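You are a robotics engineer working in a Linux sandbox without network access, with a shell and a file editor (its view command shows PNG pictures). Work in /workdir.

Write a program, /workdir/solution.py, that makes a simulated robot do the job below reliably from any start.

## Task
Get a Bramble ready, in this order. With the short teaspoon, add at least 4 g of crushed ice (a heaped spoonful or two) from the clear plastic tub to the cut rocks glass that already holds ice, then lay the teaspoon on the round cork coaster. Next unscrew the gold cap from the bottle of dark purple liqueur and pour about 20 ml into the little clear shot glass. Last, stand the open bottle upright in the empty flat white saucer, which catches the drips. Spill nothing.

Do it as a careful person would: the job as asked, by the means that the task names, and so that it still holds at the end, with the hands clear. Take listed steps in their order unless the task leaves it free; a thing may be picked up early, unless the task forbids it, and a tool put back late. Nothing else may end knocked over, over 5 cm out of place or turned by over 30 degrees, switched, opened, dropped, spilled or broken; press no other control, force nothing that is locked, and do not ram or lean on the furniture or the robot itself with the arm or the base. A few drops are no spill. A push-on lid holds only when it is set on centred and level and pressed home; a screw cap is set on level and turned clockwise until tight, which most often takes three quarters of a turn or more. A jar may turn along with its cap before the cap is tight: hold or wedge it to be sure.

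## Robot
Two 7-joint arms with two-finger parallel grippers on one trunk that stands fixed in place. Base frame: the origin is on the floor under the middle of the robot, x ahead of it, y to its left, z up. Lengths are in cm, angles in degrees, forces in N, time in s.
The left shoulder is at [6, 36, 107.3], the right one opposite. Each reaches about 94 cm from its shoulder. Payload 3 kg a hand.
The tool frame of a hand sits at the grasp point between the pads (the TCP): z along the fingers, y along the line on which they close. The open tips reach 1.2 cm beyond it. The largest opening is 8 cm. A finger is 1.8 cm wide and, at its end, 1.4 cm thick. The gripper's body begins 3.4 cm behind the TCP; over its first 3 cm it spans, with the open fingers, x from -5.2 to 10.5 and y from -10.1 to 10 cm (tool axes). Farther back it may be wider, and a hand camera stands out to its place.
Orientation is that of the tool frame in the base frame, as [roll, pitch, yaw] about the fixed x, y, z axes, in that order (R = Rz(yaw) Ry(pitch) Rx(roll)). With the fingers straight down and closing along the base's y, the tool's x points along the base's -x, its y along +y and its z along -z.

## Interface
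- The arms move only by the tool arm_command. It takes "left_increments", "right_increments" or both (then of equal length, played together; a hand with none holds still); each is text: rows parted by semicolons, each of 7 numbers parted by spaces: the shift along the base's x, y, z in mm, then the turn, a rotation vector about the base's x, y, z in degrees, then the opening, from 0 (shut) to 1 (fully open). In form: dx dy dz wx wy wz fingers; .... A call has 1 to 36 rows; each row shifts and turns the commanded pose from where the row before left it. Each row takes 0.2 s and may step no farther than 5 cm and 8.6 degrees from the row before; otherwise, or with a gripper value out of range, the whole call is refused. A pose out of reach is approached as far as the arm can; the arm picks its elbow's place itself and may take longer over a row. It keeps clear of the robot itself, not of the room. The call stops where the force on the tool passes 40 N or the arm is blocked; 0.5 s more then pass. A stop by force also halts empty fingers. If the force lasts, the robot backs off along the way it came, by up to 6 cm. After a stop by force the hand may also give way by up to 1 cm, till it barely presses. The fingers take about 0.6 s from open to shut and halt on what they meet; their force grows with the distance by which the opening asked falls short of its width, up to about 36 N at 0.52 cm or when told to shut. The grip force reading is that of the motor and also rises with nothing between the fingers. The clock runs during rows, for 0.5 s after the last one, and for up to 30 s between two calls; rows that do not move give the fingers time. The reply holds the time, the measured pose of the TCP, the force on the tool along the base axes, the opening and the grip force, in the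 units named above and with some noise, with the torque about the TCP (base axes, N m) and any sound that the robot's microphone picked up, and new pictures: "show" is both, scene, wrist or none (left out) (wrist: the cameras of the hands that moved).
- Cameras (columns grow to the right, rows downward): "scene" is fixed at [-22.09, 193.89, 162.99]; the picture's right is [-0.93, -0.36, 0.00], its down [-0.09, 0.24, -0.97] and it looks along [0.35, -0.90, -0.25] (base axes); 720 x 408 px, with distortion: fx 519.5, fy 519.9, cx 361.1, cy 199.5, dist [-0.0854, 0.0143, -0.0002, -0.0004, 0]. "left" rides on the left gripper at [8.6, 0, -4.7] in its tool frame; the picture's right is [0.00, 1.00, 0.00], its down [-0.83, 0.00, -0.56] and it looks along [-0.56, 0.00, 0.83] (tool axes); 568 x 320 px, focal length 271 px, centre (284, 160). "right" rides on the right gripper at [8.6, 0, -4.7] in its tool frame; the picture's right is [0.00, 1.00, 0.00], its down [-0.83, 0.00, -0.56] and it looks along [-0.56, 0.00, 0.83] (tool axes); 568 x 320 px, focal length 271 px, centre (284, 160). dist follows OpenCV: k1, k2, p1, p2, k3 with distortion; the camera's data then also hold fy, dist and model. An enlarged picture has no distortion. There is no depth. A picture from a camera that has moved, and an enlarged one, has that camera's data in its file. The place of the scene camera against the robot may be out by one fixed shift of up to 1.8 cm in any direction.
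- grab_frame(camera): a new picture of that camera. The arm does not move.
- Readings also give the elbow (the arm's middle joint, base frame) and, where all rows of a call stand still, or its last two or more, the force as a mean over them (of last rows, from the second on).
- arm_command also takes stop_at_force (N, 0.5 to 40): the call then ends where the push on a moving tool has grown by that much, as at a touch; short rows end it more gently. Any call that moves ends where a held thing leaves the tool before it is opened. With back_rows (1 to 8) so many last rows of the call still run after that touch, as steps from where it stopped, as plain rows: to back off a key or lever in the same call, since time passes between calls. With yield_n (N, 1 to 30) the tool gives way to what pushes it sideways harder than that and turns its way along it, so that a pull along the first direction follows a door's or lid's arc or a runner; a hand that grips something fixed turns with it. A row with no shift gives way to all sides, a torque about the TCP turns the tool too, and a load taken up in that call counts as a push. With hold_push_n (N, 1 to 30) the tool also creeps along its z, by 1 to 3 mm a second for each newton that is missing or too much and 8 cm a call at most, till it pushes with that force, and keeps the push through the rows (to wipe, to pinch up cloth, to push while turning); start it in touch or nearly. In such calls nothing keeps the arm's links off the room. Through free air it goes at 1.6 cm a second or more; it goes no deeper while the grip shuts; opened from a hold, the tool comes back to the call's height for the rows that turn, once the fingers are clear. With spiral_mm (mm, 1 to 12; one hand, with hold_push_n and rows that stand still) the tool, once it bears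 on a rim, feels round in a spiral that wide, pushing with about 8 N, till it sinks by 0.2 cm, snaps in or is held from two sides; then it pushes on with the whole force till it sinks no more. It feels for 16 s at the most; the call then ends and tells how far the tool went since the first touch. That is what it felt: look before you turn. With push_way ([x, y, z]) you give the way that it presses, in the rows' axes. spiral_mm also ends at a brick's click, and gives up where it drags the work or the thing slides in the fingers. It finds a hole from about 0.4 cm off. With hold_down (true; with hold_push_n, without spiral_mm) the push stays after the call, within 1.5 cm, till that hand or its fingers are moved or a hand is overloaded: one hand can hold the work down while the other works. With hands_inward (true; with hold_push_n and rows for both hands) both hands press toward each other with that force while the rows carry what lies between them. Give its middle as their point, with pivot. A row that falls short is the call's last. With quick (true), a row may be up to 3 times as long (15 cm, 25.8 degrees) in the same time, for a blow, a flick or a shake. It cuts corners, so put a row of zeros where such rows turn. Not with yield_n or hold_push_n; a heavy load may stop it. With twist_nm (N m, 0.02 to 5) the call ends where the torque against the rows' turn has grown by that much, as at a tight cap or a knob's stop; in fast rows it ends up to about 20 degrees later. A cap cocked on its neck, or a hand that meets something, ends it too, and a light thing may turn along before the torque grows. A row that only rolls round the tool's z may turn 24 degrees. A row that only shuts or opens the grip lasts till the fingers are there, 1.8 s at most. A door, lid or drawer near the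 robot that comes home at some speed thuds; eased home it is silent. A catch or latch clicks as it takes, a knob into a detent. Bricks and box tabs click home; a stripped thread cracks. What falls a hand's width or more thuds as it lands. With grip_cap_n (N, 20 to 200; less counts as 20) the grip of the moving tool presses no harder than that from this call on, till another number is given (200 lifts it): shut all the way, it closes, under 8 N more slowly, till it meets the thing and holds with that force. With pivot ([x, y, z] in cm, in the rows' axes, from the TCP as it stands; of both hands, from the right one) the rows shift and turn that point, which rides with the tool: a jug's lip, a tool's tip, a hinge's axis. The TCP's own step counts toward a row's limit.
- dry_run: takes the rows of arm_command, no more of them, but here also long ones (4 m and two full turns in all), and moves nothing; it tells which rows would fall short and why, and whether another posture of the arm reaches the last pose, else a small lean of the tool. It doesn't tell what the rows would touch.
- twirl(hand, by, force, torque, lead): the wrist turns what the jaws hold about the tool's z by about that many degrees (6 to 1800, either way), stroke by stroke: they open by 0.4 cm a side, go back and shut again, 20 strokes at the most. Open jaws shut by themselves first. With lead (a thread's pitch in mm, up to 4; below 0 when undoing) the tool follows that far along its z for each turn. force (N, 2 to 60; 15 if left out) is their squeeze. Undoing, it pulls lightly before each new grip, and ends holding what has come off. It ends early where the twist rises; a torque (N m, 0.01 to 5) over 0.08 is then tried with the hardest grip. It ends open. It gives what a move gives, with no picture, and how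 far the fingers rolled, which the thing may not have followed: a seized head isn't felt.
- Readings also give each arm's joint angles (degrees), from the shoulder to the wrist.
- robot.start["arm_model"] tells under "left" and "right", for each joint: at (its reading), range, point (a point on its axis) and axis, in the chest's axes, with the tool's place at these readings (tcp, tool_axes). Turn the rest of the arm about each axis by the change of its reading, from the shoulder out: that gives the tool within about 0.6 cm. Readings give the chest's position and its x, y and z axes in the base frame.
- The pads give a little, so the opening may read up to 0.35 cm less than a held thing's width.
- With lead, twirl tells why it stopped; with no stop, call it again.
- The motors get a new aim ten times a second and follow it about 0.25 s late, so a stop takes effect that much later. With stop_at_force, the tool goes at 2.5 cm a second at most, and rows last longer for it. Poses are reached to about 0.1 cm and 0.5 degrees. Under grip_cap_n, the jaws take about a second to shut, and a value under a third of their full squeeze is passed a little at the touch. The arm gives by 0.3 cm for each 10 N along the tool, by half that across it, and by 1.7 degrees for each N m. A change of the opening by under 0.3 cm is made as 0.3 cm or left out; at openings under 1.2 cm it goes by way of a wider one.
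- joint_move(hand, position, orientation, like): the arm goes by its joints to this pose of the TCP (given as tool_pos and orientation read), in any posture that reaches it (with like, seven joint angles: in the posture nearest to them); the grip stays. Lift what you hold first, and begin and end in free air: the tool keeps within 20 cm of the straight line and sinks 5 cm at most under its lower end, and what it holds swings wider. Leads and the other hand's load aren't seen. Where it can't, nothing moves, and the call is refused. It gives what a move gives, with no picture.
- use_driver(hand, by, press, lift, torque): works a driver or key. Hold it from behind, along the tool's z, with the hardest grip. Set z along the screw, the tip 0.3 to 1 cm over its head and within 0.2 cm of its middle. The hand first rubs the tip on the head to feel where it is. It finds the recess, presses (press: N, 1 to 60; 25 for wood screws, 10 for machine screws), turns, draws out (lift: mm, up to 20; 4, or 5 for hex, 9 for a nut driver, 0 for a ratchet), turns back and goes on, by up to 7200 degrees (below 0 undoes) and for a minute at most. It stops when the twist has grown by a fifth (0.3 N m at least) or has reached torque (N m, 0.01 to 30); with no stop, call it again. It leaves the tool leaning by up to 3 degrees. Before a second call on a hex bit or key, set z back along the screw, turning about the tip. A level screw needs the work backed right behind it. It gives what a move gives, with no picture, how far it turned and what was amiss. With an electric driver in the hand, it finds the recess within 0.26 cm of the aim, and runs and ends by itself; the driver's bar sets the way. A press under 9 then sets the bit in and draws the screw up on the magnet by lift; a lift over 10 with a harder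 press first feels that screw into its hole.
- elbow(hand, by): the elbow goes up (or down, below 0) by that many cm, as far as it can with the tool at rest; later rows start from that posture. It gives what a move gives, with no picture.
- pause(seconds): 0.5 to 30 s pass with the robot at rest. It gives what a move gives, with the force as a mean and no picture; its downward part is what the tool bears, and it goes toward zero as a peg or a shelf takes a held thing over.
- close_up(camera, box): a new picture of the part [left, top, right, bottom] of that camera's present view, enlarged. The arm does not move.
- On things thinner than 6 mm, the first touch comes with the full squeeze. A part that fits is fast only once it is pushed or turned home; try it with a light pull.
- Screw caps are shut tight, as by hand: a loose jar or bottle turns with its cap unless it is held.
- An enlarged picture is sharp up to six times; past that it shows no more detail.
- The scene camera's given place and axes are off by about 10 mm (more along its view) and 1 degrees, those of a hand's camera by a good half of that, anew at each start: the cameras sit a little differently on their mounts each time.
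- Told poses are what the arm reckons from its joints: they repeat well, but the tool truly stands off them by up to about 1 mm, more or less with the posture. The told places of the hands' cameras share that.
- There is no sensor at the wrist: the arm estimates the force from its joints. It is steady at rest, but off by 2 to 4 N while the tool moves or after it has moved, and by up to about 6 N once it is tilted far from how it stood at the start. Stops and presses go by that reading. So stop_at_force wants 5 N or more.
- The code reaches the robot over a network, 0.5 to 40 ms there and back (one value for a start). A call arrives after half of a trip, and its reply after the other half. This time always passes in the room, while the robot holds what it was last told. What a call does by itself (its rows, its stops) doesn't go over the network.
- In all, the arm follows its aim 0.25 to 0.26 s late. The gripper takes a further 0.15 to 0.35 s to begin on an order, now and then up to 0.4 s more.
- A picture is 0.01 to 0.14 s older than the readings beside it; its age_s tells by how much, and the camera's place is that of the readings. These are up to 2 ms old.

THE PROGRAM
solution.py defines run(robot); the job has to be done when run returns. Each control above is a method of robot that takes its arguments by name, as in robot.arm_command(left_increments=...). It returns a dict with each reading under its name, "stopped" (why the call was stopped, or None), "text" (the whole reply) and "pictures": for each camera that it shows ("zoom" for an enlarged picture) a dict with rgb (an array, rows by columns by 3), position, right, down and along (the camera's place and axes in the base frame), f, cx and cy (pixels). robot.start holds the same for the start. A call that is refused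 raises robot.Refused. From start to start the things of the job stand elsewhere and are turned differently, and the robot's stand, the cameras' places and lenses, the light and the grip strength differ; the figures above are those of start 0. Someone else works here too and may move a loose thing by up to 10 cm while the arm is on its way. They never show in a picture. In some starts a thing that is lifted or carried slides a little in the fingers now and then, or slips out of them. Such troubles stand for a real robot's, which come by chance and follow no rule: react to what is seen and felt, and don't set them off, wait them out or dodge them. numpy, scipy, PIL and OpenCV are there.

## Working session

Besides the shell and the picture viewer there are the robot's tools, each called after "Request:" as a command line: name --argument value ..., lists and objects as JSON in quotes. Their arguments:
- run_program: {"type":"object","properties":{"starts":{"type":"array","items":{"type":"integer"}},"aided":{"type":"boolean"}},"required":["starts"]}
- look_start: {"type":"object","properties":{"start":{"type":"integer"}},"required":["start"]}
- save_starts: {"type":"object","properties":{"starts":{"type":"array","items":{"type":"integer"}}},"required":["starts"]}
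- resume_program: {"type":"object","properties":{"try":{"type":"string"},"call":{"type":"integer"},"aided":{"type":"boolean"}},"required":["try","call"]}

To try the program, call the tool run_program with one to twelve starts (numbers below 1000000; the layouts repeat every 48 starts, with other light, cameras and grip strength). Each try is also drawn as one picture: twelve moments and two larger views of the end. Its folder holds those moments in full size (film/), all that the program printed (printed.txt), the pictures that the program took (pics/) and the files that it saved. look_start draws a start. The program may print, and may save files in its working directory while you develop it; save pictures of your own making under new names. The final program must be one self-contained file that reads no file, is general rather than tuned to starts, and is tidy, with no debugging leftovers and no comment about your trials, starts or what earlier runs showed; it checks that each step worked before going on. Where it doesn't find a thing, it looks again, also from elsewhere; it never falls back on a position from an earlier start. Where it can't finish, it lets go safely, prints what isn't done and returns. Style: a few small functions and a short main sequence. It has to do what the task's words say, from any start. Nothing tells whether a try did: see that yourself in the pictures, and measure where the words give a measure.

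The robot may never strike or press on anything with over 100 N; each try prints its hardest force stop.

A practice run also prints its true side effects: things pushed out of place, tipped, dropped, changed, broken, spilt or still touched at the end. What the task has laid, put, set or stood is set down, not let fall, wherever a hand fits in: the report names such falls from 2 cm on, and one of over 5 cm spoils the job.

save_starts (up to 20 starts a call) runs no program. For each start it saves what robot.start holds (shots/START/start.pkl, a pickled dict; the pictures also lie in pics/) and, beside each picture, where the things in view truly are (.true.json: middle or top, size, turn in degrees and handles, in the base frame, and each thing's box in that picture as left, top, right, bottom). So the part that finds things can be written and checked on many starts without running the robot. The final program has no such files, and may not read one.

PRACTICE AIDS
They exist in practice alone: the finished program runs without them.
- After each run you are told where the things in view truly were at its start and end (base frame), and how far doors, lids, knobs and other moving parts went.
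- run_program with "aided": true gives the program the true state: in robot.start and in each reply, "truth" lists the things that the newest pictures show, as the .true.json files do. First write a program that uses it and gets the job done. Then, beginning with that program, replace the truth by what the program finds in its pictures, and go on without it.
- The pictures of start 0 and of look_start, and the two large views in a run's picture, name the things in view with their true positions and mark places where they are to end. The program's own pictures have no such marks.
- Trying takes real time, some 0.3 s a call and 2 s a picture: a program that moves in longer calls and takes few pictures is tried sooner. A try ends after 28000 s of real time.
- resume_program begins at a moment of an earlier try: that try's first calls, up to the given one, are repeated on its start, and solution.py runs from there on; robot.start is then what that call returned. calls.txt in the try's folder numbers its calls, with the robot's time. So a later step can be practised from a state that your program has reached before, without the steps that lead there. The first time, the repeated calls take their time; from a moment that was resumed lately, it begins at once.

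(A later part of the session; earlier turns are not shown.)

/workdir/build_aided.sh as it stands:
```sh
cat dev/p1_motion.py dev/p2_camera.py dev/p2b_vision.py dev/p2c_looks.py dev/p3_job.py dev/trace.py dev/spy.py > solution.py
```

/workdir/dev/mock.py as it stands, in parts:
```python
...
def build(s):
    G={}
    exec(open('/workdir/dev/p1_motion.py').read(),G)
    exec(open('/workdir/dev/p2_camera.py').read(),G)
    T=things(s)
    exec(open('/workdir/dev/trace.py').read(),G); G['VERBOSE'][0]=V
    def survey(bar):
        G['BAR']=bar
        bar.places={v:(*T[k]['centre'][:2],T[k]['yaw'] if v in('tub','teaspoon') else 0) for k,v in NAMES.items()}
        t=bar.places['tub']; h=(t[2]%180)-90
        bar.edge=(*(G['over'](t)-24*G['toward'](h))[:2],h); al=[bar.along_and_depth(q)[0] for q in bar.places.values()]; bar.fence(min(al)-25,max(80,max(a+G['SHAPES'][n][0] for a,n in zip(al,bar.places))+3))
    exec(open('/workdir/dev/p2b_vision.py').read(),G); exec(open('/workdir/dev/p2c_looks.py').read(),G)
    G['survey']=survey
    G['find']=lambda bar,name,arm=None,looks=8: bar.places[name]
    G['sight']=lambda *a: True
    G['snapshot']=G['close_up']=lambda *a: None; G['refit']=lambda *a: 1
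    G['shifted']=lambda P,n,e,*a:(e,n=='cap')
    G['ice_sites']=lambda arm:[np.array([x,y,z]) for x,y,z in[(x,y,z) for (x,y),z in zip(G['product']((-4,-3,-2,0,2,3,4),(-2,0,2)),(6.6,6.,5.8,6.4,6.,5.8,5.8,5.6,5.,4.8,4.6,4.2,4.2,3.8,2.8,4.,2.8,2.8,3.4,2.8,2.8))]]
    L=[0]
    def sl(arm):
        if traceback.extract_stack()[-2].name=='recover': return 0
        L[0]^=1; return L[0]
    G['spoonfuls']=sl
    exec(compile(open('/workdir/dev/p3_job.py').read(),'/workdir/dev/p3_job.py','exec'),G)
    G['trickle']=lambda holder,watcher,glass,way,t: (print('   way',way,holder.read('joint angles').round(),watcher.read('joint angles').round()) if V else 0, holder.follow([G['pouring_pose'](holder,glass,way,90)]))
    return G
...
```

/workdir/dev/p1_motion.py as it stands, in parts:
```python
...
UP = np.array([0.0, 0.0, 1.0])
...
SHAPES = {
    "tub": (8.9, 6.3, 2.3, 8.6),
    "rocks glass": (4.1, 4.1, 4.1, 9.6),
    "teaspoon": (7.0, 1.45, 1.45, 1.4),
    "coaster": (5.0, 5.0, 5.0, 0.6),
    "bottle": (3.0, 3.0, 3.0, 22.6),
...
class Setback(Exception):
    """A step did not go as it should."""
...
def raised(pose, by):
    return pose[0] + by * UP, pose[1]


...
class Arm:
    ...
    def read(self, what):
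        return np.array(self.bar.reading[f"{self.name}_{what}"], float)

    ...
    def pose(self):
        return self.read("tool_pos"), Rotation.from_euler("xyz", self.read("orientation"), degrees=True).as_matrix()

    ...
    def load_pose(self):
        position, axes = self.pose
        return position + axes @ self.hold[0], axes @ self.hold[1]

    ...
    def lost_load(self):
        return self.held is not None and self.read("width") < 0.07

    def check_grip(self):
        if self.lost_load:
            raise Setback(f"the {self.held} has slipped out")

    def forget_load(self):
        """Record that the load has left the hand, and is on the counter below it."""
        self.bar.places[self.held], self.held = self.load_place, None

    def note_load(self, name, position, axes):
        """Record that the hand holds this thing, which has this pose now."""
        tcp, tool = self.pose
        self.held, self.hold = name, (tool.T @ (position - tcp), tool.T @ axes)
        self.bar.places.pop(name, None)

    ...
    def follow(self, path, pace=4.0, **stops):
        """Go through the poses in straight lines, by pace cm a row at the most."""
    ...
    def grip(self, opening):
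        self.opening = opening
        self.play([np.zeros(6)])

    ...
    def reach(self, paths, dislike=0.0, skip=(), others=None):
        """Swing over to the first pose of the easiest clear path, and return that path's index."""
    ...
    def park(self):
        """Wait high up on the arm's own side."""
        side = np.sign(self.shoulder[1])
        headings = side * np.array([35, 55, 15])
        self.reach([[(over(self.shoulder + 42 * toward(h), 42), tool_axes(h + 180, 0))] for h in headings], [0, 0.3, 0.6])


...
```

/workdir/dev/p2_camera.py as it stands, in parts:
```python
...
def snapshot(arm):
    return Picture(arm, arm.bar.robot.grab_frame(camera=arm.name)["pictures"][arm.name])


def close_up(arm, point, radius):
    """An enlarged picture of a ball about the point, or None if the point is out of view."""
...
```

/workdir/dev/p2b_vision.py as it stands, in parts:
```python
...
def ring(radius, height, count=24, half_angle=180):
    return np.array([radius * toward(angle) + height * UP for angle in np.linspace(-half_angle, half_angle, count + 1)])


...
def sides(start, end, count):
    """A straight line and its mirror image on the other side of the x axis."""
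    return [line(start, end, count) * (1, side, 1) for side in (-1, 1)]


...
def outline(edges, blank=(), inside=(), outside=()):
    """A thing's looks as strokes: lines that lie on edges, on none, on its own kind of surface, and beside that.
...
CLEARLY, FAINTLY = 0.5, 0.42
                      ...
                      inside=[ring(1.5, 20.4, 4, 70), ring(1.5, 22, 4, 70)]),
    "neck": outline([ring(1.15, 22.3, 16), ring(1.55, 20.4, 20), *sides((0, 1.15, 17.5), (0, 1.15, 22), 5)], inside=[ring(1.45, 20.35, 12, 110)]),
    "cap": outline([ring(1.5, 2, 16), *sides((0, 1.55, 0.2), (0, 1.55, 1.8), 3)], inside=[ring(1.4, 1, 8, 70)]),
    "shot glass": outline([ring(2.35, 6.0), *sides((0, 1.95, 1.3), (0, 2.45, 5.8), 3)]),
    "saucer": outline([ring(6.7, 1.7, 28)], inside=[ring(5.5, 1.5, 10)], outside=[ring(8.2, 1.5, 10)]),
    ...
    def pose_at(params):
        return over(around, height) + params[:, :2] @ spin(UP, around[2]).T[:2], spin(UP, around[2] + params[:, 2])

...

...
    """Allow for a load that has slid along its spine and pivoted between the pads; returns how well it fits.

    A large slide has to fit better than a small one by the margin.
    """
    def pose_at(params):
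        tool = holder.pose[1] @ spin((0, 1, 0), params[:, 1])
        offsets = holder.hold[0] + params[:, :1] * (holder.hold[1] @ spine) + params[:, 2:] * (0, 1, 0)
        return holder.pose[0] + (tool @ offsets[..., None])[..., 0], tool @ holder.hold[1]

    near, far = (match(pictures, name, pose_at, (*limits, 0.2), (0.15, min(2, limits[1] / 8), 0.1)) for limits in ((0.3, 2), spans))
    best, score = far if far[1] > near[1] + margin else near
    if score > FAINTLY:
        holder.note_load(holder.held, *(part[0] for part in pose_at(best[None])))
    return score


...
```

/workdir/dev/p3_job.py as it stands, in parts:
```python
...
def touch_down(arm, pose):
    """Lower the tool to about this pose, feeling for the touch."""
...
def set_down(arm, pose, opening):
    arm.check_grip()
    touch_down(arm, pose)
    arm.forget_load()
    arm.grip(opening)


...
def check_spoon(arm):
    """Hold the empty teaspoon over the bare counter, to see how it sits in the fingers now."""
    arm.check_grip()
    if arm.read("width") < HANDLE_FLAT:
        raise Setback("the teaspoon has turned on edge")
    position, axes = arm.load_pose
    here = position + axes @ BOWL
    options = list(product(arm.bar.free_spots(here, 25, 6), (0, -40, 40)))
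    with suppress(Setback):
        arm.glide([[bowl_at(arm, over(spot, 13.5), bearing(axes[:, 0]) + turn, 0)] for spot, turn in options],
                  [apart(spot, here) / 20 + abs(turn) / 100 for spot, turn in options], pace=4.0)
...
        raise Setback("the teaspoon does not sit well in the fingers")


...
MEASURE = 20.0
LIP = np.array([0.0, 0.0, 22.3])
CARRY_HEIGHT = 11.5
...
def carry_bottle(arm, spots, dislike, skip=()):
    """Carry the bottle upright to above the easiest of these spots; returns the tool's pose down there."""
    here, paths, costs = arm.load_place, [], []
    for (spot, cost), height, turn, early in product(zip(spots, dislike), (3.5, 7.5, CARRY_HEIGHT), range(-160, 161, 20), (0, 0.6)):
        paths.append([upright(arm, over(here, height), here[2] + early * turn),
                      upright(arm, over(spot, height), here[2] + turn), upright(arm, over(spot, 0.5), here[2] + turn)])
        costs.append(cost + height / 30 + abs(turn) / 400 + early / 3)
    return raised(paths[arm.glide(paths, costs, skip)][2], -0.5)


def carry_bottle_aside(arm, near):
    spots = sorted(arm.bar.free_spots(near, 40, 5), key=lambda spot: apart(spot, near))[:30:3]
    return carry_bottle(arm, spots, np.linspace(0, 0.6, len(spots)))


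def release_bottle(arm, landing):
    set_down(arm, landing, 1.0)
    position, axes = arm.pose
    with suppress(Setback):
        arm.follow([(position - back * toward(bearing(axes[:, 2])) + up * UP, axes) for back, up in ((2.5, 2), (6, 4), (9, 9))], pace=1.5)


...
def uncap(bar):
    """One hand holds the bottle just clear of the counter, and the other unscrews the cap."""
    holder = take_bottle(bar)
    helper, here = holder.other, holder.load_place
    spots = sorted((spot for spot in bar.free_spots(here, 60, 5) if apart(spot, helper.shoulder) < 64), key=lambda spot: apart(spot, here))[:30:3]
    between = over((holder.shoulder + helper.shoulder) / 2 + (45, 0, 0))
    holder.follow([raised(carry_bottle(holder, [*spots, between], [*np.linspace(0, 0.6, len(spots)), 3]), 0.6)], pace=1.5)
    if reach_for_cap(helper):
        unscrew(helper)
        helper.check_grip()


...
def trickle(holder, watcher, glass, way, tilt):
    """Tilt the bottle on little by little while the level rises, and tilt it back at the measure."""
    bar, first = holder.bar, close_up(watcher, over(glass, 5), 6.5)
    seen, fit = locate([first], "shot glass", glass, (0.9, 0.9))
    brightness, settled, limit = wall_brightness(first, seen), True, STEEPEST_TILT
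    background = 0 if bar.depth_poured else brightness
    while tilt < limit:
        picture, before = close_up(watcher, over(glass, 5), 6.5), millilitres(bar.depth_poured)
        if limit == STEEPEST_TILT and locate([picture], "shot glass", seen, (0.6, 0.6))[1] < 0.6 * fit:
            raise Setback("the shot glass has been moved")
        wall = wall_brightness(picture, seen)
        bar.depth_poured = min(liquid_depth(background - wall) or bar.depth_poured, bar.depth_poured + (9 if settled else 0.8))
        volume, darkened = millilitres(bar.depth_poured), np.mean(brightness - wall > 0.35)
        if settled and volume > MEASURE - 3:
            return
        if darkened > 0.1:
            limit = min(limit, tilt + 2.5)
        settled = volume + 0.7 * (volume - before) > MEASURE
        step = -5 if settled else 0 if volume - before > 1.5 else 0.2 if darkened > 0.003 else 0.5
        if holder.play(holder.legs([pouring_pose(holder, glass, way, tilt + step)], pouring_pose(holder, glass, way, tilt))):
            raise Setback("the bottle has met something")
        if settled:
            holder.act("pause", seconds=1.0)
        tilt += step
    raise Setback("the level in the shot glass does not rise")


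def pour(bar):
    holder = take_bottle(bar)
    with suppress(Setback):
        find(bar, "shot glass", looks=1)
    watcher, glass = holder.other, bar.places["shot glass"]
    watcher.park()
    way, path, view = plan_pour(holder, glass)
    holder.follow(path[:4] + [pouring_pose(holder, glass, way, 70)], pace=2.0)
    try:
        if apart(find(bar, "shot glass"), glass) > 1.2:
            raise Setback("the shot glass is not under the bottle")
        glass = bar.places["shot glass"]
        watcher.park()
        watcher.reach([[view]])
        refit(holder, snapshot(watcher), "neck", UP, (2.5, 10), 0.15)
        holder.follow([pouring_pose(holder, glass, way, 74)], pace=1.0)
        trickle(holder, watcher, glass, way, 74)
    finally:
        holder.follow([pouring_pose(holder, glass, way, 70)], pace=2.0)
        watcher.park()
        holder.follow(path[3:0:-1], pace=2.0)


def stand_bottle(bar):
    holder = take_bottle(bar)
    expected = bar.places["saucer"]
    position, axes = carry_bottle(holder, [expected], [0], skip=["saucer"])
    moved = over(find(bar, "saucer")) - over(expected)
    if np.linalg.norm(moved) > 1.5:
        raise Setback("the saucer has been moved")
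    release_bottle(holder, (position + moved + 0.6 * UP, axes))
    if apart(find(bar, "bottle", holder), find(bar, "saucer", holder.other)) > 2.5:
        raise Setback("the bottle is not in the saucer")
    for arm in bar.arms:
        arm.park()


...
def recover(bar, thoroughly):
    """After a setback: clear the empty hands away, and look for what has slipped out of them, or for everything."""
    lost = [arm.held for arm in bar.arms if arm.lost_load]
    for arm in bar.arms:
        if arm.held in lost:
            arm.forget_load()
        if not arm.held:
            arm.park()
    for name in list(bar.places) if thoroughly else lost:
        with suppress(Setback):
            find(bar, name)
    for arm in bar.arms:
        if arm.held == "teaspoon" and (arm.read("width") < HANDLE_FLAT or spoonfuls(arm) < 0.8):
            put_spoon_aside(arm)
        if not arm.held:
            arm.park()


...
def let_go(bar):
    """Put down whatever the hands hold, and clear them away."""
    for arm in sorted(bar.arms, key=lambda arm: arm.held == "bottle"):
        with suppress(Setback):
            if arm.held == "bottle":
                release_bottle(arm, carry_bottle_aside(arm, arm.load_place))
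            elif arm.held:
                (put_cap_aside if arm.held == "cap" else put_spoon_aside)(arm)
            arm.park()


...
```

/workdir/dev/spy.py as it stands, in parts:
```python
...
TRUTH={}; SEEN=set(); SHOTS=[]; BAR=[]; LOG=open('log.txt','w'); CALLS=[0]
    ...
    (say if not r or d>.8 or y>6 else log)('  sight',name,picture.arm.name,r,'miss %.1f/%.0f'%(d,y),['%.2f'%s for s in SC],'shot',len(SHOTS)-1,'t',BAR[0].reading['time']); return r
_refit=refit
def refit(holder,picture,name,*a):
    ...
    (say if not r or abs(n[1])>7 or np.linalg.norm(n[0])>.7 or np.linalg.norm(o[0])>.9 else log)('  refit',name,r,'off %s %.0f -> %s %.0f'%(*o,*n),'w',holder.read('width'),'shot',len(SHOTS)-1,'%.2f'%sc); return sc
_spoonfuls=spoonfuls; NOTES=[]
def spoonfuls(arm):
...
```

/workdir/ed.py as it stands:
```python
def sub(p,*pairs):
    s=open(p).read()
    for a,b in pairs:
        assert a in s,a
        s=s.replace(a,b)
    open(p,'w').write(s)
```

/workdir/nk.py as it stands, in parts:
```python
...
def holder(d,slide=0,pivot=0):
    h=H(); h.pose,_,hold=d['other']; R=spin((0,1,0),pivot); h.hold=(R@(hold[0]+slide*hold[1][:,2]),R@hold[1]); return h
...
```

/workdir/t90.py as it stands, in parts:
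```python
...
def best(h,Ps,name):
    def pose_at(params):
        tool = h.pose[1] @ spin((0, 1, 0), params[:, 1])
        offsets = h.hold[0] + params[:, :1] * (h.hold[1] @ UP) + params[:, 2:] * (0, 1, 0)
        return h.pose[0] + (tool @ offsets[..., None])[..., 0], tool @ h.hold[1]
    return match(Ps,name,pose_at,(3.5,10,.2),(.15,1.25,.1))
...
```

```bash
cd /workdir; python3 - <<'E'
from ed import sub
sub('dev/p2b_vision.py',
('''    "neck": outline([ring(1.15, 22.3, 16), ring(1.55, 20.4, 20), *sides((0, 1.15, 17.5), (0, 1.15, 22), 5)], inside=[ring(1.45, 20.35, 12, 110)]),
''','''    "neck": outline([ring(1.15, 22.3, 16), ring(1.55, 20.4, 20), *sides((0, 1.15, 17.5), (0, 1.15, 22), 5)],
                    inside=[ring(1.45, 20.35, 24, 110)], outside=[ring(1.15, 21.4, 6, 80), ring(1.15, 19.3, 6, 80)]),
'''),
('''def refit(holder, pictures, name, spine, spans, margin):
    """Allow for a load that has slid along its spine and pivoted between the pads; returns how well it fits.

    A large slide has to fit better than a small one by the margin.
    """
''','''def refit(holder, pictures, name, spine, spans):
    """Allow for a load that has slid along its spine and pivoted between the pads, within the spans."""
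'''),
('''    best, score = far if far[1] > near[1] + margin else near
    if score > FAINTLY:
        holder.note_load(holder.held, *(part[0] for part in pose_at(best[None])))
    return score
''','''    best, score = far if far[1] > near[1] + 0.02 else near
    if score < 0.33:
        raise Setback(f"the {holder.held} does not sit well in the fingers")
    if score > FAINTLY:
        holder.note_load(holder.held, *(part[0] for part in pose_at(best[None])))
'''))
sub('dev/p1_motion.py',('''        return self.held is not None and self.read("width") < 0.07
''','''        return self.held is not None and self.read("width") < (5.3 if self.held == "bottle" else 0.07)
'''))
sub('dev/p3_job.py',
('''    if refit(arm, [snapshot(arm)], "empty bowl", (1, 0, 0.15), (3.0, 30), 0.02) < 0.33:
        raise Setback("the teaspoon does not sit well in the fingers")
''','''    refit(arm, [snapshot(arm)], "empty bowl", (1, 0, 0.15), (3.0, 30))
'''),
('''def release_bottle(arm, landing):
    set_down(arm, landing, 1.0)
    position, axes = arm.pose
''','''def lower_bottle(arm, landing):
    """Lower the bottle until it stands; returns how far it has slid down in the fingers."""
    arm.check_grip()
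    with suppress(Setback):
        touch_down(arm, landing)
    return arm.pose[0][2] - landing[0][2]


def release_bottle(arm):
    arm.forget_load()
    arm.grip(1.0)
    position, axes = arm.pose
'''),
('''    holder.follow([raised(carry_bottle(holder, [*spots, between], [*np.linspace(0, 0.6, len(spots)), 3]), 0.6)], pace=1.5)
''','''    if lower_bottle(holder, carry_bottle(holder, [*spots, between], [*np.linspace(0, 0.6, len(spots)), 3])) > 0.9:
        release_bottle(holder)
        raise Setback("the bottle has slid in the fingers")
    holder.follow([raised(holder.pose, 0.7)], pace=1.5)
'''),
('''        settled = volume + 0.7 * (volume - before) > MEASURE
''','''        settled = volume + 0.7 * (volume - before) > MEASURE - 1.5
'''),
('''        glass = bar.places["shot glass"]
        watcher.park()
        watcher.reach([[view]])
        refit(holder, snapshot(watcher), "neck", UP, (2.5, 10), 0.15)
''','''        glass, lip = bar.places["shot glass"], holder.load_pose[0] + holder.load_pose[1] @ LIP
        pictures = [close_up(watcher, lip, 6)]
        watcher.park()
        watcher.reach([[view]])
        refit(holder, [*filter(None, pictures), close_up(watcher, lip, 6)], "neck", UP, (3.5, 10))
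'''),
('''    release_bottle(holder, (position + moved + 0.6 * UP, axes))
''','''    lower_bottle(holder, (position + moved + 0.6 * UP, axes))
    release_bottle(holder)
'''),
('''        if arm.held in lost:
            arm.forget_load()
''','''        if arm.held in lost:
            arm.forget_load()
            arm.grip(min(1.0, arm.read("width") / 8 + 0.35))
'''),
('''                release_bottle(arm, carry_bottle_aside(arm, arm.load_place))
''','''                lower_bottle(arm, carry_bottle_aside(arm, arm.load_place))
                release_bottle(arm)
'''))
s=open('dev/spy.py').read()
a=s.index('_refit=refit'); b=s.index('_spoonfuls=')
s=s[:a]+'''_match=match; MS=[]
def match(*a,**k):
    r=_match(*a,**k); MS.append(r[1]); return r
_refit=refit
def refit(holder,picture,name,*a):
    def off():
        t=TRUTH[holder.held]; p,A=holder.load_pose; return A.T@(np.array(t['centre'])-p-A@[0,0,11.15 if name=='neck' else SHAPES[holder.held][3]/2]),t['tilt']-np.degrees(np.arccos(min(1,A[2,2])))
    h=holder.hold; o=off(); _refit(holder,picture,name,*a); r=h is not holder.hold; n=off()
    (say if not r or holder.held in SEEN and (abs(n[1])>7 or np.linalg.norm(n[0])>.7 or np.linalg.norm(o[0])>.9) else log)('  refit',name,r,'off %s %.0f -> %s %.0f'%(*o,*n),holder.held in SEEN,'w',holder.read('width'),'shot',len(SHOTS)-1,'%.2f %.2f'%tuple(MS[-2:]))
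_lower=lower_bottle
def lower_bottle(*a):
    r=_lower(*a); NOTES.append('slid %.1f'%r); return r
'''+s[b:]
open('dev/spy.py','w').write(s)
E
sed -n '/^def pour(bar)/,/^# ------.*the job/p' dev/p3_job.py
```

```text
def pour(bar):
    holder = take_bottle(bar)
    with suppress(Setback):
        find(bar, "shot glass", looks=1)
    watcher, glass = holder.other, bar.places["shot glass"]
    watcher.park()
    way, path, view = plan_pour(holder, glass)
    holder.follow(path[:4] + [pouring_pose(holder, glass, way, 70)], pace=2.0)
    try:
        if apart(find(bar, "shot glass"), glass) > 1.2:
            raise Setback("the shot glass is not under the bottle")
        glass, lip = bar.places["shot glass"], holder.load_pose[0] + holder.load_pose[1] @ LIP
        pictures = [close_up(watcher, lip, 6)]
        watcher.park()
        watcher.reach([[view]])
        refit(holder, [*filter(None, pictures), close_up(watcher, lip, 6)], "neck", UP, (3.5, 10))
        holder.follow([pouring_pose(holder, glass, way, 74)], pace=1.0)
        trickle(holder, watcher, glass, way, 74)
    finally:
        holder.follow([pouring_pose(holder, glass, way, 70)], pace=2.0)
        watcher.park()
        holder.follow(path[3:0:-1], pace=2.0)


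def stand_bottle(bar):
    holder = take_bottle(bar)
    expected = bar.places["saucer"]
    position, axes = carry_bottle(holder, [expected], [0], skip=["saucer"])
    moved = over(find(bar, "saucer")) - over(expected)
    if np.linalg.norm(moved) > 1.5:
        raise Setback("the saucer has been moved")
    lower_bottle(holder, (position + moved + 0.6 * UP, axes))
    release_bottle(holder)
    if apart(find(bar, "bottle", holder), find(bar, "saucer", holder.other)) > 2.5:
        raise Setback("the bottle is not in the saucer")
    for arm in bar.arms:
        arm.park()


# ---------------------------------------------------------------- the job
```

```bash
cd /workdir; python3 - <<'E'
from ed import sub
sub('dev/p3_job.py',
('''        refit(holder, [*filter(None, pictures), close_up(watcher, lip, 6)], "neck", UP, (3.5, 10))
''','''        pictures.append(close_up(watcher, lip, 6))
        refit(holder, [picture for picture in pictures if picture], "neck", UP, (3.5, 10))
'''),("(3.5, 7.5, CARRY_HEIGHT)","(4.5, 8, CARRY_HEIGHT)"))
E
export OMP_NUM_THREADS=1 OPENBLAS_NUM_THREADS=1; python3 dev/mock.py 5 8 & python3 dev/mock.py 10 28; wait; bash build_aided.sh
```

```text
10 ok 268 cpu 17 []
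5 ok 262 cpu 19 []
28 ok 261 cpu 17 []
8 ok 292 cpu 23 ['Setback: the left arm has no clear way.']
```

Request:
run_program --starts '[5,8,53,56,58,59,72,76]' --aided true

```text
start 5: the program ran to its end; ended at 439 s after 325 calls; force stops 0; side effects: none; picture: runs/036_start5/film.png
truly, at the start (base frame, cm): teaspoon middle [48.9, 21.9, 90.7], turned 149.0 degrees; ice tub middle [67.0, 20.0, 94.3], turned 90.0 degrees; cut rocks glass middle [64.4, 2.1, 94.8], turned 146.0 degrees; spare coaster middle [58.6, 36.8, 90.3], turned -115.0 degrees; blackberry liqueur bottle middle [50.0, -17.7, 101.1], turned -164.0 degrees; shot glass middle [56.5, -7.9, 93.0], turned -162.0 degrees; lemon slice dish middle [54.8, -42.8, 90.9], turned -60.0 degrees; lid middle [50.0, -17.7, 111.6], turned -164.0 degrees
truly, at the end (base frame, cm): teaspoon middle [58.6, 37.3, 91.2], turned -80.0 degrees; ice tub middle [67.0, 20.0, 94.3], turned 90.0 degrees; cut rocks glass middle [64.4, 2.1, 94.8], turned 146.0 degrees; spare coaster middle [58.6, 36.8, 90.3], turned -115.0 degrees; blackberry liqueur bottle middle [54.9, -43.1, 101.6], turned 150.0 degrees; shot glass middle [56.5, -7.9, 93.0], turned -162.0 degrees; lemon slice dish middle [54.8, -42.8, 90.9], turned -60.0 degrees; lemon half middle [59.0, -71.5, 94.0], turned -170.0 degrees
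= survey 0-58 cpu 31 roc 0.1 coa 0.2 bot 0.0 sho 0.1 sau 0.1 tub 0.2 tea 0.2 board 86
= add_ice 58-214 cpu 29 ice 3.2-7.2 1.27 0.23 1.29 0.42
= uncap 239-302 cpu 4 slid 0.3 cap [-0.   0.1 -0.3] 0.85
= pour 325-406 cpu 14 86.7:0 87.1:4 87.1:8 87.1:12 87.1:14 87.1:16 87.1:19 82.1:19
= stand_bottle 406-439 cpu 2 slid -0.3
Done: the ice is in, and 19 ml are poured.
end 439 real 781

start 8: the program ran to its end; ended at 474 s after 339 calls; force stops 0; side effects: none; picture: runs/036_start8/film.png
truly, at the start (base frame, cm): teaspoon middle [46.9, -29.2, 90.7], turned -168.0 degrees; ice tub middle [65.0, -36.8, 94.3], turned 45.0 degrees; cut rocks glass middle [47.7, -46.3, 94.8], turned 54.0 degrees; spare coaster middle [63.1, -14.2, 90.3], turned -33.0 degrees; blackberry liqueur bottle middle [25.2, -52.3, 101.1], turned -161.0 degrees; shot glass middle [37.2, -44.1, 93.0], turned -124.0 degrees; lemon slice dish middle [9.0, -83.3, 90.9], turned -159.0 degrees; lid middle [25.2, -52.3, 111.6], turned -161.0 degrees; spirit measure middle [43.8, -75.7, 95.4], turned 45.0 degrees; steel shaker middle [40.3, -86.3, 99.8], turned 45.0 degrees
truly, at the end (base frame, cm): teaspoon middle [63.2, -13.5, 91.2], turned -100.0 degrees; ice tub middle [65.0, -36.8, 94.3], turned 45.0 degrees; cut rocks glass middle [47.7, -46.3, 94.8], turned 54.0 degrees; spare coaster middle [63.1, -14.4, 90.3], turned -33.0 degrees; blackberry liqueur bottle middle [8.9, -83.2, 101.6], turned -50.0 degrees; shot glass middle [37.2, -44.1, 93.0], turned -124.0 degrees; lemon slice dish middle [9.0, -83.3, 90.9], turned -159.0 degrees; spirit measure middle [43.8, -75.7, 95.4], turned 45.0 degrees; steel shaker middle [40.3, -86.3, 99.8], turned 45.0 degrees
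truly, parts that move: top bar drawer unit drawer slides from 0 (shut) to 475 (open) mm: 0 at the start, 0 to 0 on the way, 0 at the end
  sight teaspoon right True miss 0.9/5 ['0.11', '0.43'] shot 8 t 65.8
= survey 0-66 cpu 33 roc 0.4 coa 0.1 bot 0.1 sho 0.1 sau 0.2 tub 0.3 tea 0.9 board 85
  refit empty bowl True off [-1.1 -0.1 -0.4] 7 -> [-0.  -0.  -0.1] 1 True w 0.53 shot 24 0.21 0.62
= add_ice 66-215 cpu 23 ice 2.8-6.4 1.30 0.65 1.34 0.20
= uncap 239-308 cpu 2 slid -0.8 cap [-0.1  0.1 -0.2] 0.89
Setback: the left arm has no clear way.
= pour 351-437 cpu 14 85.5:0 85.5:7 85.5:3 85.8:3 86.1:4 86.1:6 86.1:8 86.5:11 86.5:13 86.5:16 86.5:18 81.6:19
= stand_bottle 437-474 cpu 4 slid -0.0
Done: the ice is in, and 19 ml are poured.
end 474 real 895

start 53: the program ran to its end; ended at 471 s after 368 calls; force stops 0; side effects: none; picture: runs/036_start53/film.png
truly, at the start (base frame, cm): teaspoon middle [48.9, 21.9, 90.7], turned 149.0 degrees; ice tub middle [67.0, 20.0, 94.3], turned 90.0 degrees; cut rocks glass middle [64.4, 2.1, 94.8], turned 146.0 degrees; spare coaster middle [58.6, 36.8, 90.3], turned -115.0 degrees; blackberry liqueur bottle middle [50.0, -17.7, 101.1], turned -164.0 degrees; shot glass middle [56.5, -7.9, 93.0], turned -162.0 degrees; lemon slice dish middle [54.8, -42.8, 90.9], turned -60.0 degrees; lid middle [50.0, -17.7, 111.6], turned -164.0 degrees
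truly, at the end (base frame, cm): teaspoon middle [58.6, 37.7, 91.2], turned -80.0 degrees; ice tub middle [67.0, 20.0, 94.3], turned 90.0 degrees; cut rocks glass middle [64.4, 2.1, 94.8], turned 146.0 degrees; spare coaster middle [58.6, 36.7, 90.3], turned -115.0 degrees; blackberry liqueur bottle middle [55.4, -42.5, 101.6], turned 159.0 degrees; shot glass middle [56.5, -7.9, 93.0], turned -162.0 degrees; lemon slice dish middle [54.8, -42.8, 90.9], turned -60.0 degrees; lemon half middle [59.0, -71.5, 94.0], turned -170.0 degrees
truly, parts that move: cat's switch slides from 0 (shut) to 8 (open) mm: 0 at the start, 0 to 0 on the way, 0 at the end
= survey 0-58 cpu 32 roc 0.0 coa 0.2 bot 0.1 sho 0.1 sau 0.0 tub 0.2 tea 0.2 board 86
= add_ice 58-212 cpu 28 ice 2.8-6.8 1.59 0.35 1.49 0.43
Setback: the bottle has slid in the fingers.
= uncap 238-335 cpu 8 slid 3.4 slid 0.0 cap [-0.1 -0.1 -0. ] 0.91
= pour 356-439 cpu 14 85.8:0 86.2:4 86.2:1 86.4:1 86.7:2 86.7:5 86.7:7 86.7:10 86.7:11 86.7:13 86.7:15 86.7:15 87.4:16 87.4:19 82.5:20
  sight bottle right True miss 1.2/0 ['0.62', '0.62'] shot 88 t 460.8
= stand_bottle 439-472 cpu 3 slid -0.2
Done: the ice is in, and 20 ml are poured.
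end 472 real 846

start 56: the program ran to its end; ended at 528 s after 373 calls; force stops 0; side effects: none; picture: runs/036_start56/film.png
truly, at the start (base frame, cm): teaspoon middle [46.9, -29.2, 90.7], turned -168.0 degrees; ice tub middle [65.1, -36.8, 94.3], turned 45.0 degrees; cut rocks glass middle [47.7, -46.3, 94.8], turned 54.0 degrees; spare coaster middle [63.1, -14.2, 90.3], turned -33.0 degrees; blackberry liqueur bottle middle [25.2, -52.3, 101.1], turned -161.0 degrees; shot glass middle [37.2, -44.1, 93.0], turned -124.0 degrees; lemon slice dish middle [9.1, -83.3, 90.9], turned -159.0 degrees; lid middle [25.2, -52.3, 111.6], turned -161.0 degrees
truly, at the end (base frame, cm): teaspoon middle [63.2, -13.5, 91.2], turned -100.0 degrees; ice tub middle [65.1, -36.8, 94.3], turned 45.0 degrees; cut rocks glass middle [47.7, -46.3, 94.8], turned 54.0 degrees; spare coaster middle [63.1, -14.3, 90.3], turned -33.0 degrees; blackberry liqueur bottle middle [9.4, -83.3, 101.6], turned -47.0 degrees; shot glass middle [37.2, -44.1, 93.0], turned -124.0 degrees; lemon slice dish middle [9.1, -83.3, 90.9], turned -159.0 degrees; spirit measure middle [43.8, -75.7, 95.4], turned 45.0 degrees; steel shaker middle [40.3, -86.3, 99.8], turned 45.0 degrees
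truly, parts that move: top bar drawer unit drawer slides from 0 (shut) to 475 (open) mm: 0 at the start, 0 to 0 on the way, 0 at the end
= survey 0-60 cpu 30 roc 0.2 coa 0.2 bot 0.1 sho 0.1 sau 0.2 tub 0.1 tea 0.1 board 83
  ** MOVED teaspoon [ 46.9 -29.2  90.7] -> [ 48.2 -36.7  90.7] yaw -168.0 -171.0 tilt 13 t 77.6 80.7
  sight teaspoon right False miss 7.6/4 ['0.10', '0.39'] shot 12 t 80.7
  ** MOVED teaspoon [ 48.3 -37.3  90.7] -> [ 49.5 -31.5  90.7] yaw -173.0 -173.0 tilt 18 t 115.8 118.9
= add_ice 60-262 cpu 40 ice 2.6-6.4 1.35 0.22 1.48 0.22
= uncap 287-356 cpu 3 slid -0.8 cap [ 0.   0.  -0.2] 0.85
Setback: the left arm has no clear way.
  sight shot glass left False miss 0.3/0 ['0.04', '0.31'] shot 46 t 435.1
= pour 402-491 cpu 16 85.3:0 85.3:2 85.3:5 85.3:7 85.3:8 85.9:10 85.9:13 85.9:16 85.9:18 80.6:18
= stand_bottle 491-528 cpu 4 slid -0.1
Done: the ice is in, and 18 ml are poured.
end 528 real 958

start 58: the program ran to its end; ended at 464 s after 341 calls; force stops 0; side effects: none; picture: runs/036_start58/film.png
truly, at the start (base frame, cm): teaspoon middle [59.3, 21.4, 90.7], turned -121.0 degrees; ice tub middle [77.0, 25.0, 94.3], turned 90.0 degrees; cut rocks glass middle [75.9, 6.5, 94.8], turned -127.0 degrees; spare coaster middle [61.7, 39.7, 90.3], turned -66.0 degrees; blackberry liqueur bottle middle [78.9, -35.7, 101.1], turned -19.0 degrees; shot glass middle [70.3, -11.4, 93.0], turned -82.0 degrees; lemon slice dish middle [60.3, -46.3, 90.9], turned 109.0 degrees; lid middle [78.9, -35.7, 111.6], turned -19.0 degrees
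truly, at the end (base frame, cm): teaspoon middle [61.8, 40.0, 91.3], turned -78.0 degrees; ice tub middle [77.0, 25.0, 94.3], turned 90.0 degrees; cut rocks glass middle [75.9, 6.5, 94.8], turned -127.0 degrees; spare coaster middle [62.1, 39.7, 90.3], turned -64.0 degrees; blackberry liqueur bottle middle [60.1, -46.2, 101.6], turned -19.0 degrees; shot glass middle [70.3, -11.4, 93.0], turned -82.0 degrees; lemon slice dish middle [60.3, -46.3, 90.9], turned 109.0 degrees
truly, parts that move: top bar drawer unit drawer slides from 0 (shut) to 475 (open) mm: 0 at the start, 0 to 0 on the way, 0 at the end
= survey 0-58 cpu 32 roc 0.2 coa 0.6 bot 0.1 sho 0.2 sau 0.1 tub 0.2 tea 0.1 board 83
= add_ice 58-219 cpu 26 ice 3.2-6.8 1.68 0.36 1.63 0.32
= uncap 245-321 cpu 3 slid 0.0 cap [-0.1  0.   0.4] 0.82
= pour 342-431 cpu 14 79.9:0 85.8:0 86.2:3 86.2:8 86.2:9 86.2:12 86.2:14 86.2:13 86.7:16 86.7:19 81.6:20
= stand_bottle 431-464 cpu 3 slid -0.1
Done: the ice is in, and 20 ml are poured.
end 464 real 856

start 59: the program ran to its end; ended at 392 s after 303 calls; force stops 0; side effects: none; picture: runs/036_start59/film.png
truly, at the start (base frame, cm): teaspoon middle [53.0, 10.8, 90.7], turned 109.0 degrees; ice tub middle [72.0, 20.0, 94.3], turned 90.0 degrees; cut rocks glass middle [68.2, -4.4, 94.8], turned 164.0 degrees; spare coaster middle [59.9, 36.7, 90.3], turned 90.0 degrees; blackberry liqueur bottle middle [70.3, -19.1, 101.1], turned 57.0 degrees; shot glass middle [57.6, -12.5, 93.0], turned 145.0 degrees; lemon slice dish middle [64.1, -35.6, 90.9], turned -117.0 degrees; lid middle [70.3, -19.1, 111.6], turned 57.0 degrees
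truly, at the end (base frame, cm): teaspoon middle [59.7, 37.4, 91.2], turned -80.0 degrees; ice tub middle [72.0, 20.0, 94.3], turned 90.0 degrees; cut rocks glass middle [68.2, -4.4, 94.8], turned 164.0 degrees; spare coaster middle [59.9, 36.7, 90.3], turned 90.0 degrees; blackberry liqueur bottle middle [64.0, -35.6, 101.6], turned 68.0 degrees; shot glass middle [57.6, -12.5, 93.0], turned 145.0 degrees; lemon slice dish middle [64.1, -35.6, 90.9], turned -117.0 degrees
= survey 0-59 cpu 32 roc 0.2 coa 0.1 bot 0.1 sho 0.0 sau 0.1 tub 0.1 tea 0.1 board 84
= add_ice 59-168 cpu 14 ice 2.8-6.6 1.22 0.29 1.19 0.37
= uncap 194-260 cpu 4 slid 0.0 cap [ 0. -0.  0.] 0.84
= pour 281-363 cpu 13 86.7:2 86.7:4 86.7:7 86.7:8 87.1:9 87.1:13 87.1:15 87.1:16 87.1:19 82.4:19
  sight bottle right True miss 1.2/0 ['0.65'] shot 79 t 380.2
= stand_bottle 363-392 cpu 2 slid -0.2
Done: the ice is in, and 19 ml are poured.
end 392 real 716

start 72: the program ran to its end; ended at 519 s after 378 calls; force stops 0; side effects: none; picture: runs/036_start72/film.png
truly, at the start (base frame, cm): teaspoon middle [53.6, 16.4, 90.7], turned -116.0 degrees; ice tub middle [72.0, 25.0, 94.3], turned 90.0 degrees; cut rocks glass middle [71.2, 9.5, 94.8], turned -164.0 degrees; spare coaster middle [58.6, 30.3, 90.3], turned 94.0 degrees; blackberry liqueur bottle middle [64.8, -5.5, 101.1], turned -106.0 degrees; shot glass middle [56.3, 3.2, 93.0], turned -46.0 degrees; lemon slice dish middle [63.8, -44.1, 90.9], turned 51.0 degrees; lid middle [64.8, -5.5, 111.6], turned -106.0 degrees; steel shaker middle [89.5, -27.5, 99.8], turned 90.0 degrees; spirit measure middle [84.5, -17.5, 95.4], turned 90.0 degrees
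truly, at the end (base frame, cm): teaspoon middle [57.9, 30.0, 91.2], turned 41.0 degrees; ice tub middle [72.0, 25.0, 94.3], turned 90.0 degrees; cut rocks glass middle [71.2, 9.5, 94.8], turned -164.0 degrees; spare coaster middle [58.4, 30.6, 90.3], turned 95.0 degrees; blackberry liqueur bottle middle [63.8, -44.0, 101.6], turned -175.0 degrees; shot glass middle [56.3, 3.2, 93.0], turned -46.0 degrees; lemon slice dish middle [63.8, -44.1, 90.9], turned 51.0 degrees; lemon half middle [58.0, -75.0, 94.0], turned 140.0 degrees
truly, parts that move: top bar drawer unit drawer slides from 0 (shut) to 475 (open) mm: 0 at the start, 0 to 0 on the way, 0 at the end
= survey 0-57 cpu 32 roc 0.1 coa 0.1 bot 0.1 sho 0.0 sau 0.1 tub 0.2 tea 0.1 board 84
  ** MOVED teaspoon [55.3 43.7 90.7] -> [58.1 44.9 90.7] yaw 63.0 63.0 tilt 6 t 127.9 129.7
  sight teaspoon left True miss 3.2/2 ['0.69'] shot 16 t 129.7
  ** MOVED teaspoon [58.4 45.  90.7] -> [61.8 46.6 90.7] yaw 64.0 61.0 tilt 13 t 129.7 131.1
Setback: the teaspoon has been moved.
= add_ice 57-260 cpu 26 ice 2.6-6.2 ice 2.8-6.6 1.08 0.26 1.15 0.23
  sight bottle right True miss 0.8/0 ['0.61', '0.57'] shot 42 t 297.3
= uncap 289-365 cpu 3 slid 0.0 cap [0.1 0.  0. ] 0.85
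Setback: the left arm has no clear way.
= pour 406-486 cpu 12 86.1:0 86.6:4 86.6:7 86.6:9 86.6:11 86.6:13 86.6:14 86.6:14 87.0:15 87.0:17 87.0:18 82.2:20
  sight bottle right True miss 1.0/0 ['0.59', '0.59'] shot 90 t 507.6
= stand_bottle 486-519 cpu 2 slid -0.2
Done: the ice is in, and 20 ml are poured.
end 519 real 925

start 76: the program ran to its end; ended at 442 s after 349 calls; force stops 0; side effects: none; picture: runs/036_start76/film.png
truly, at the start (base frame, cm): teaspoon middle [54.4, 19.9, 90.7], turned -174.0 degrees; ice tub middle [72.0, 25.0, 94.3], turned 90.0 degrees; cut rocks glass middle [71.9, 8.7, 94.8], turned -6.0 degrees; spare coaster middle [55.1, 39.5, 90.3], turned -136.0 degrees; blackberry liqueur bottle middle [51.7, -0.2, 101.1], turned -74.0 degrees; shot glass middle [66.0, -4.6, 93.0], turned -16.0 degrees; lemon slice dish middle [62.5, -38.2, 90.9], turned -128.0 degrees; lid middle [51.7, -0.2, 111.6], turned -74.0 degrees; blackberry middle [83.1, 50.1, 92.4], turned -72.0 degrees
truly, at the end (base frame, cm): teaspoon middle [55.1, 40.1, 91.2], turned -81.0 degrees; ice tub middle [72.0, 25.0, 94.3], turned 90.0 degrees; cut rocks glass middle [71.9, 8.7, 94.8], turned -6.0 degrees; spare coaster middle [55.0, 39.5, 90.3], turned -136.0 degrees; blackberry liqueur bottle middle [62.3, -38.1, 101.6], turned -120.0 degrees; shot glass middle [66.0, -4.6, 93.0], turned -16.0 degrees; lemon slice dish middle [62.5, -38.2, 90.9], turned -128.0 degrees; lemon half middle [58.0, -75.0, 94.0], turned 140.0 degrees
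= survey 0-58 cpu 31 roc 0.1 coa 0.1 bot 0.1 sho 0.2 sau 0.1 tub 0.1 tea 0.1 board 84
= add_ice 58-209 cpu 20 ice 2.6-6.4 1.23 0.30 1.14 0.30
= uncap 235-296 cpu 3 slid -0.0 cap [-0.   0.1  0. ] 0.85
= pour 318-411 cpu 15 79.5:0 86.4:6 86.3:2 86.4:2 86.8:3 86.8:5 86.8:8 86.8:11 86.8:12 87.3:14 87.3:18 82.2:19
  sight bottle right True miss 1.0/0 ['0.59', '0.59'] shot 92 t 429.6
= stand_bottle 411-442 cpu 2 slid -0.3
Done: the ice is in, and 19 ml are poured.
end 442 real 807
```

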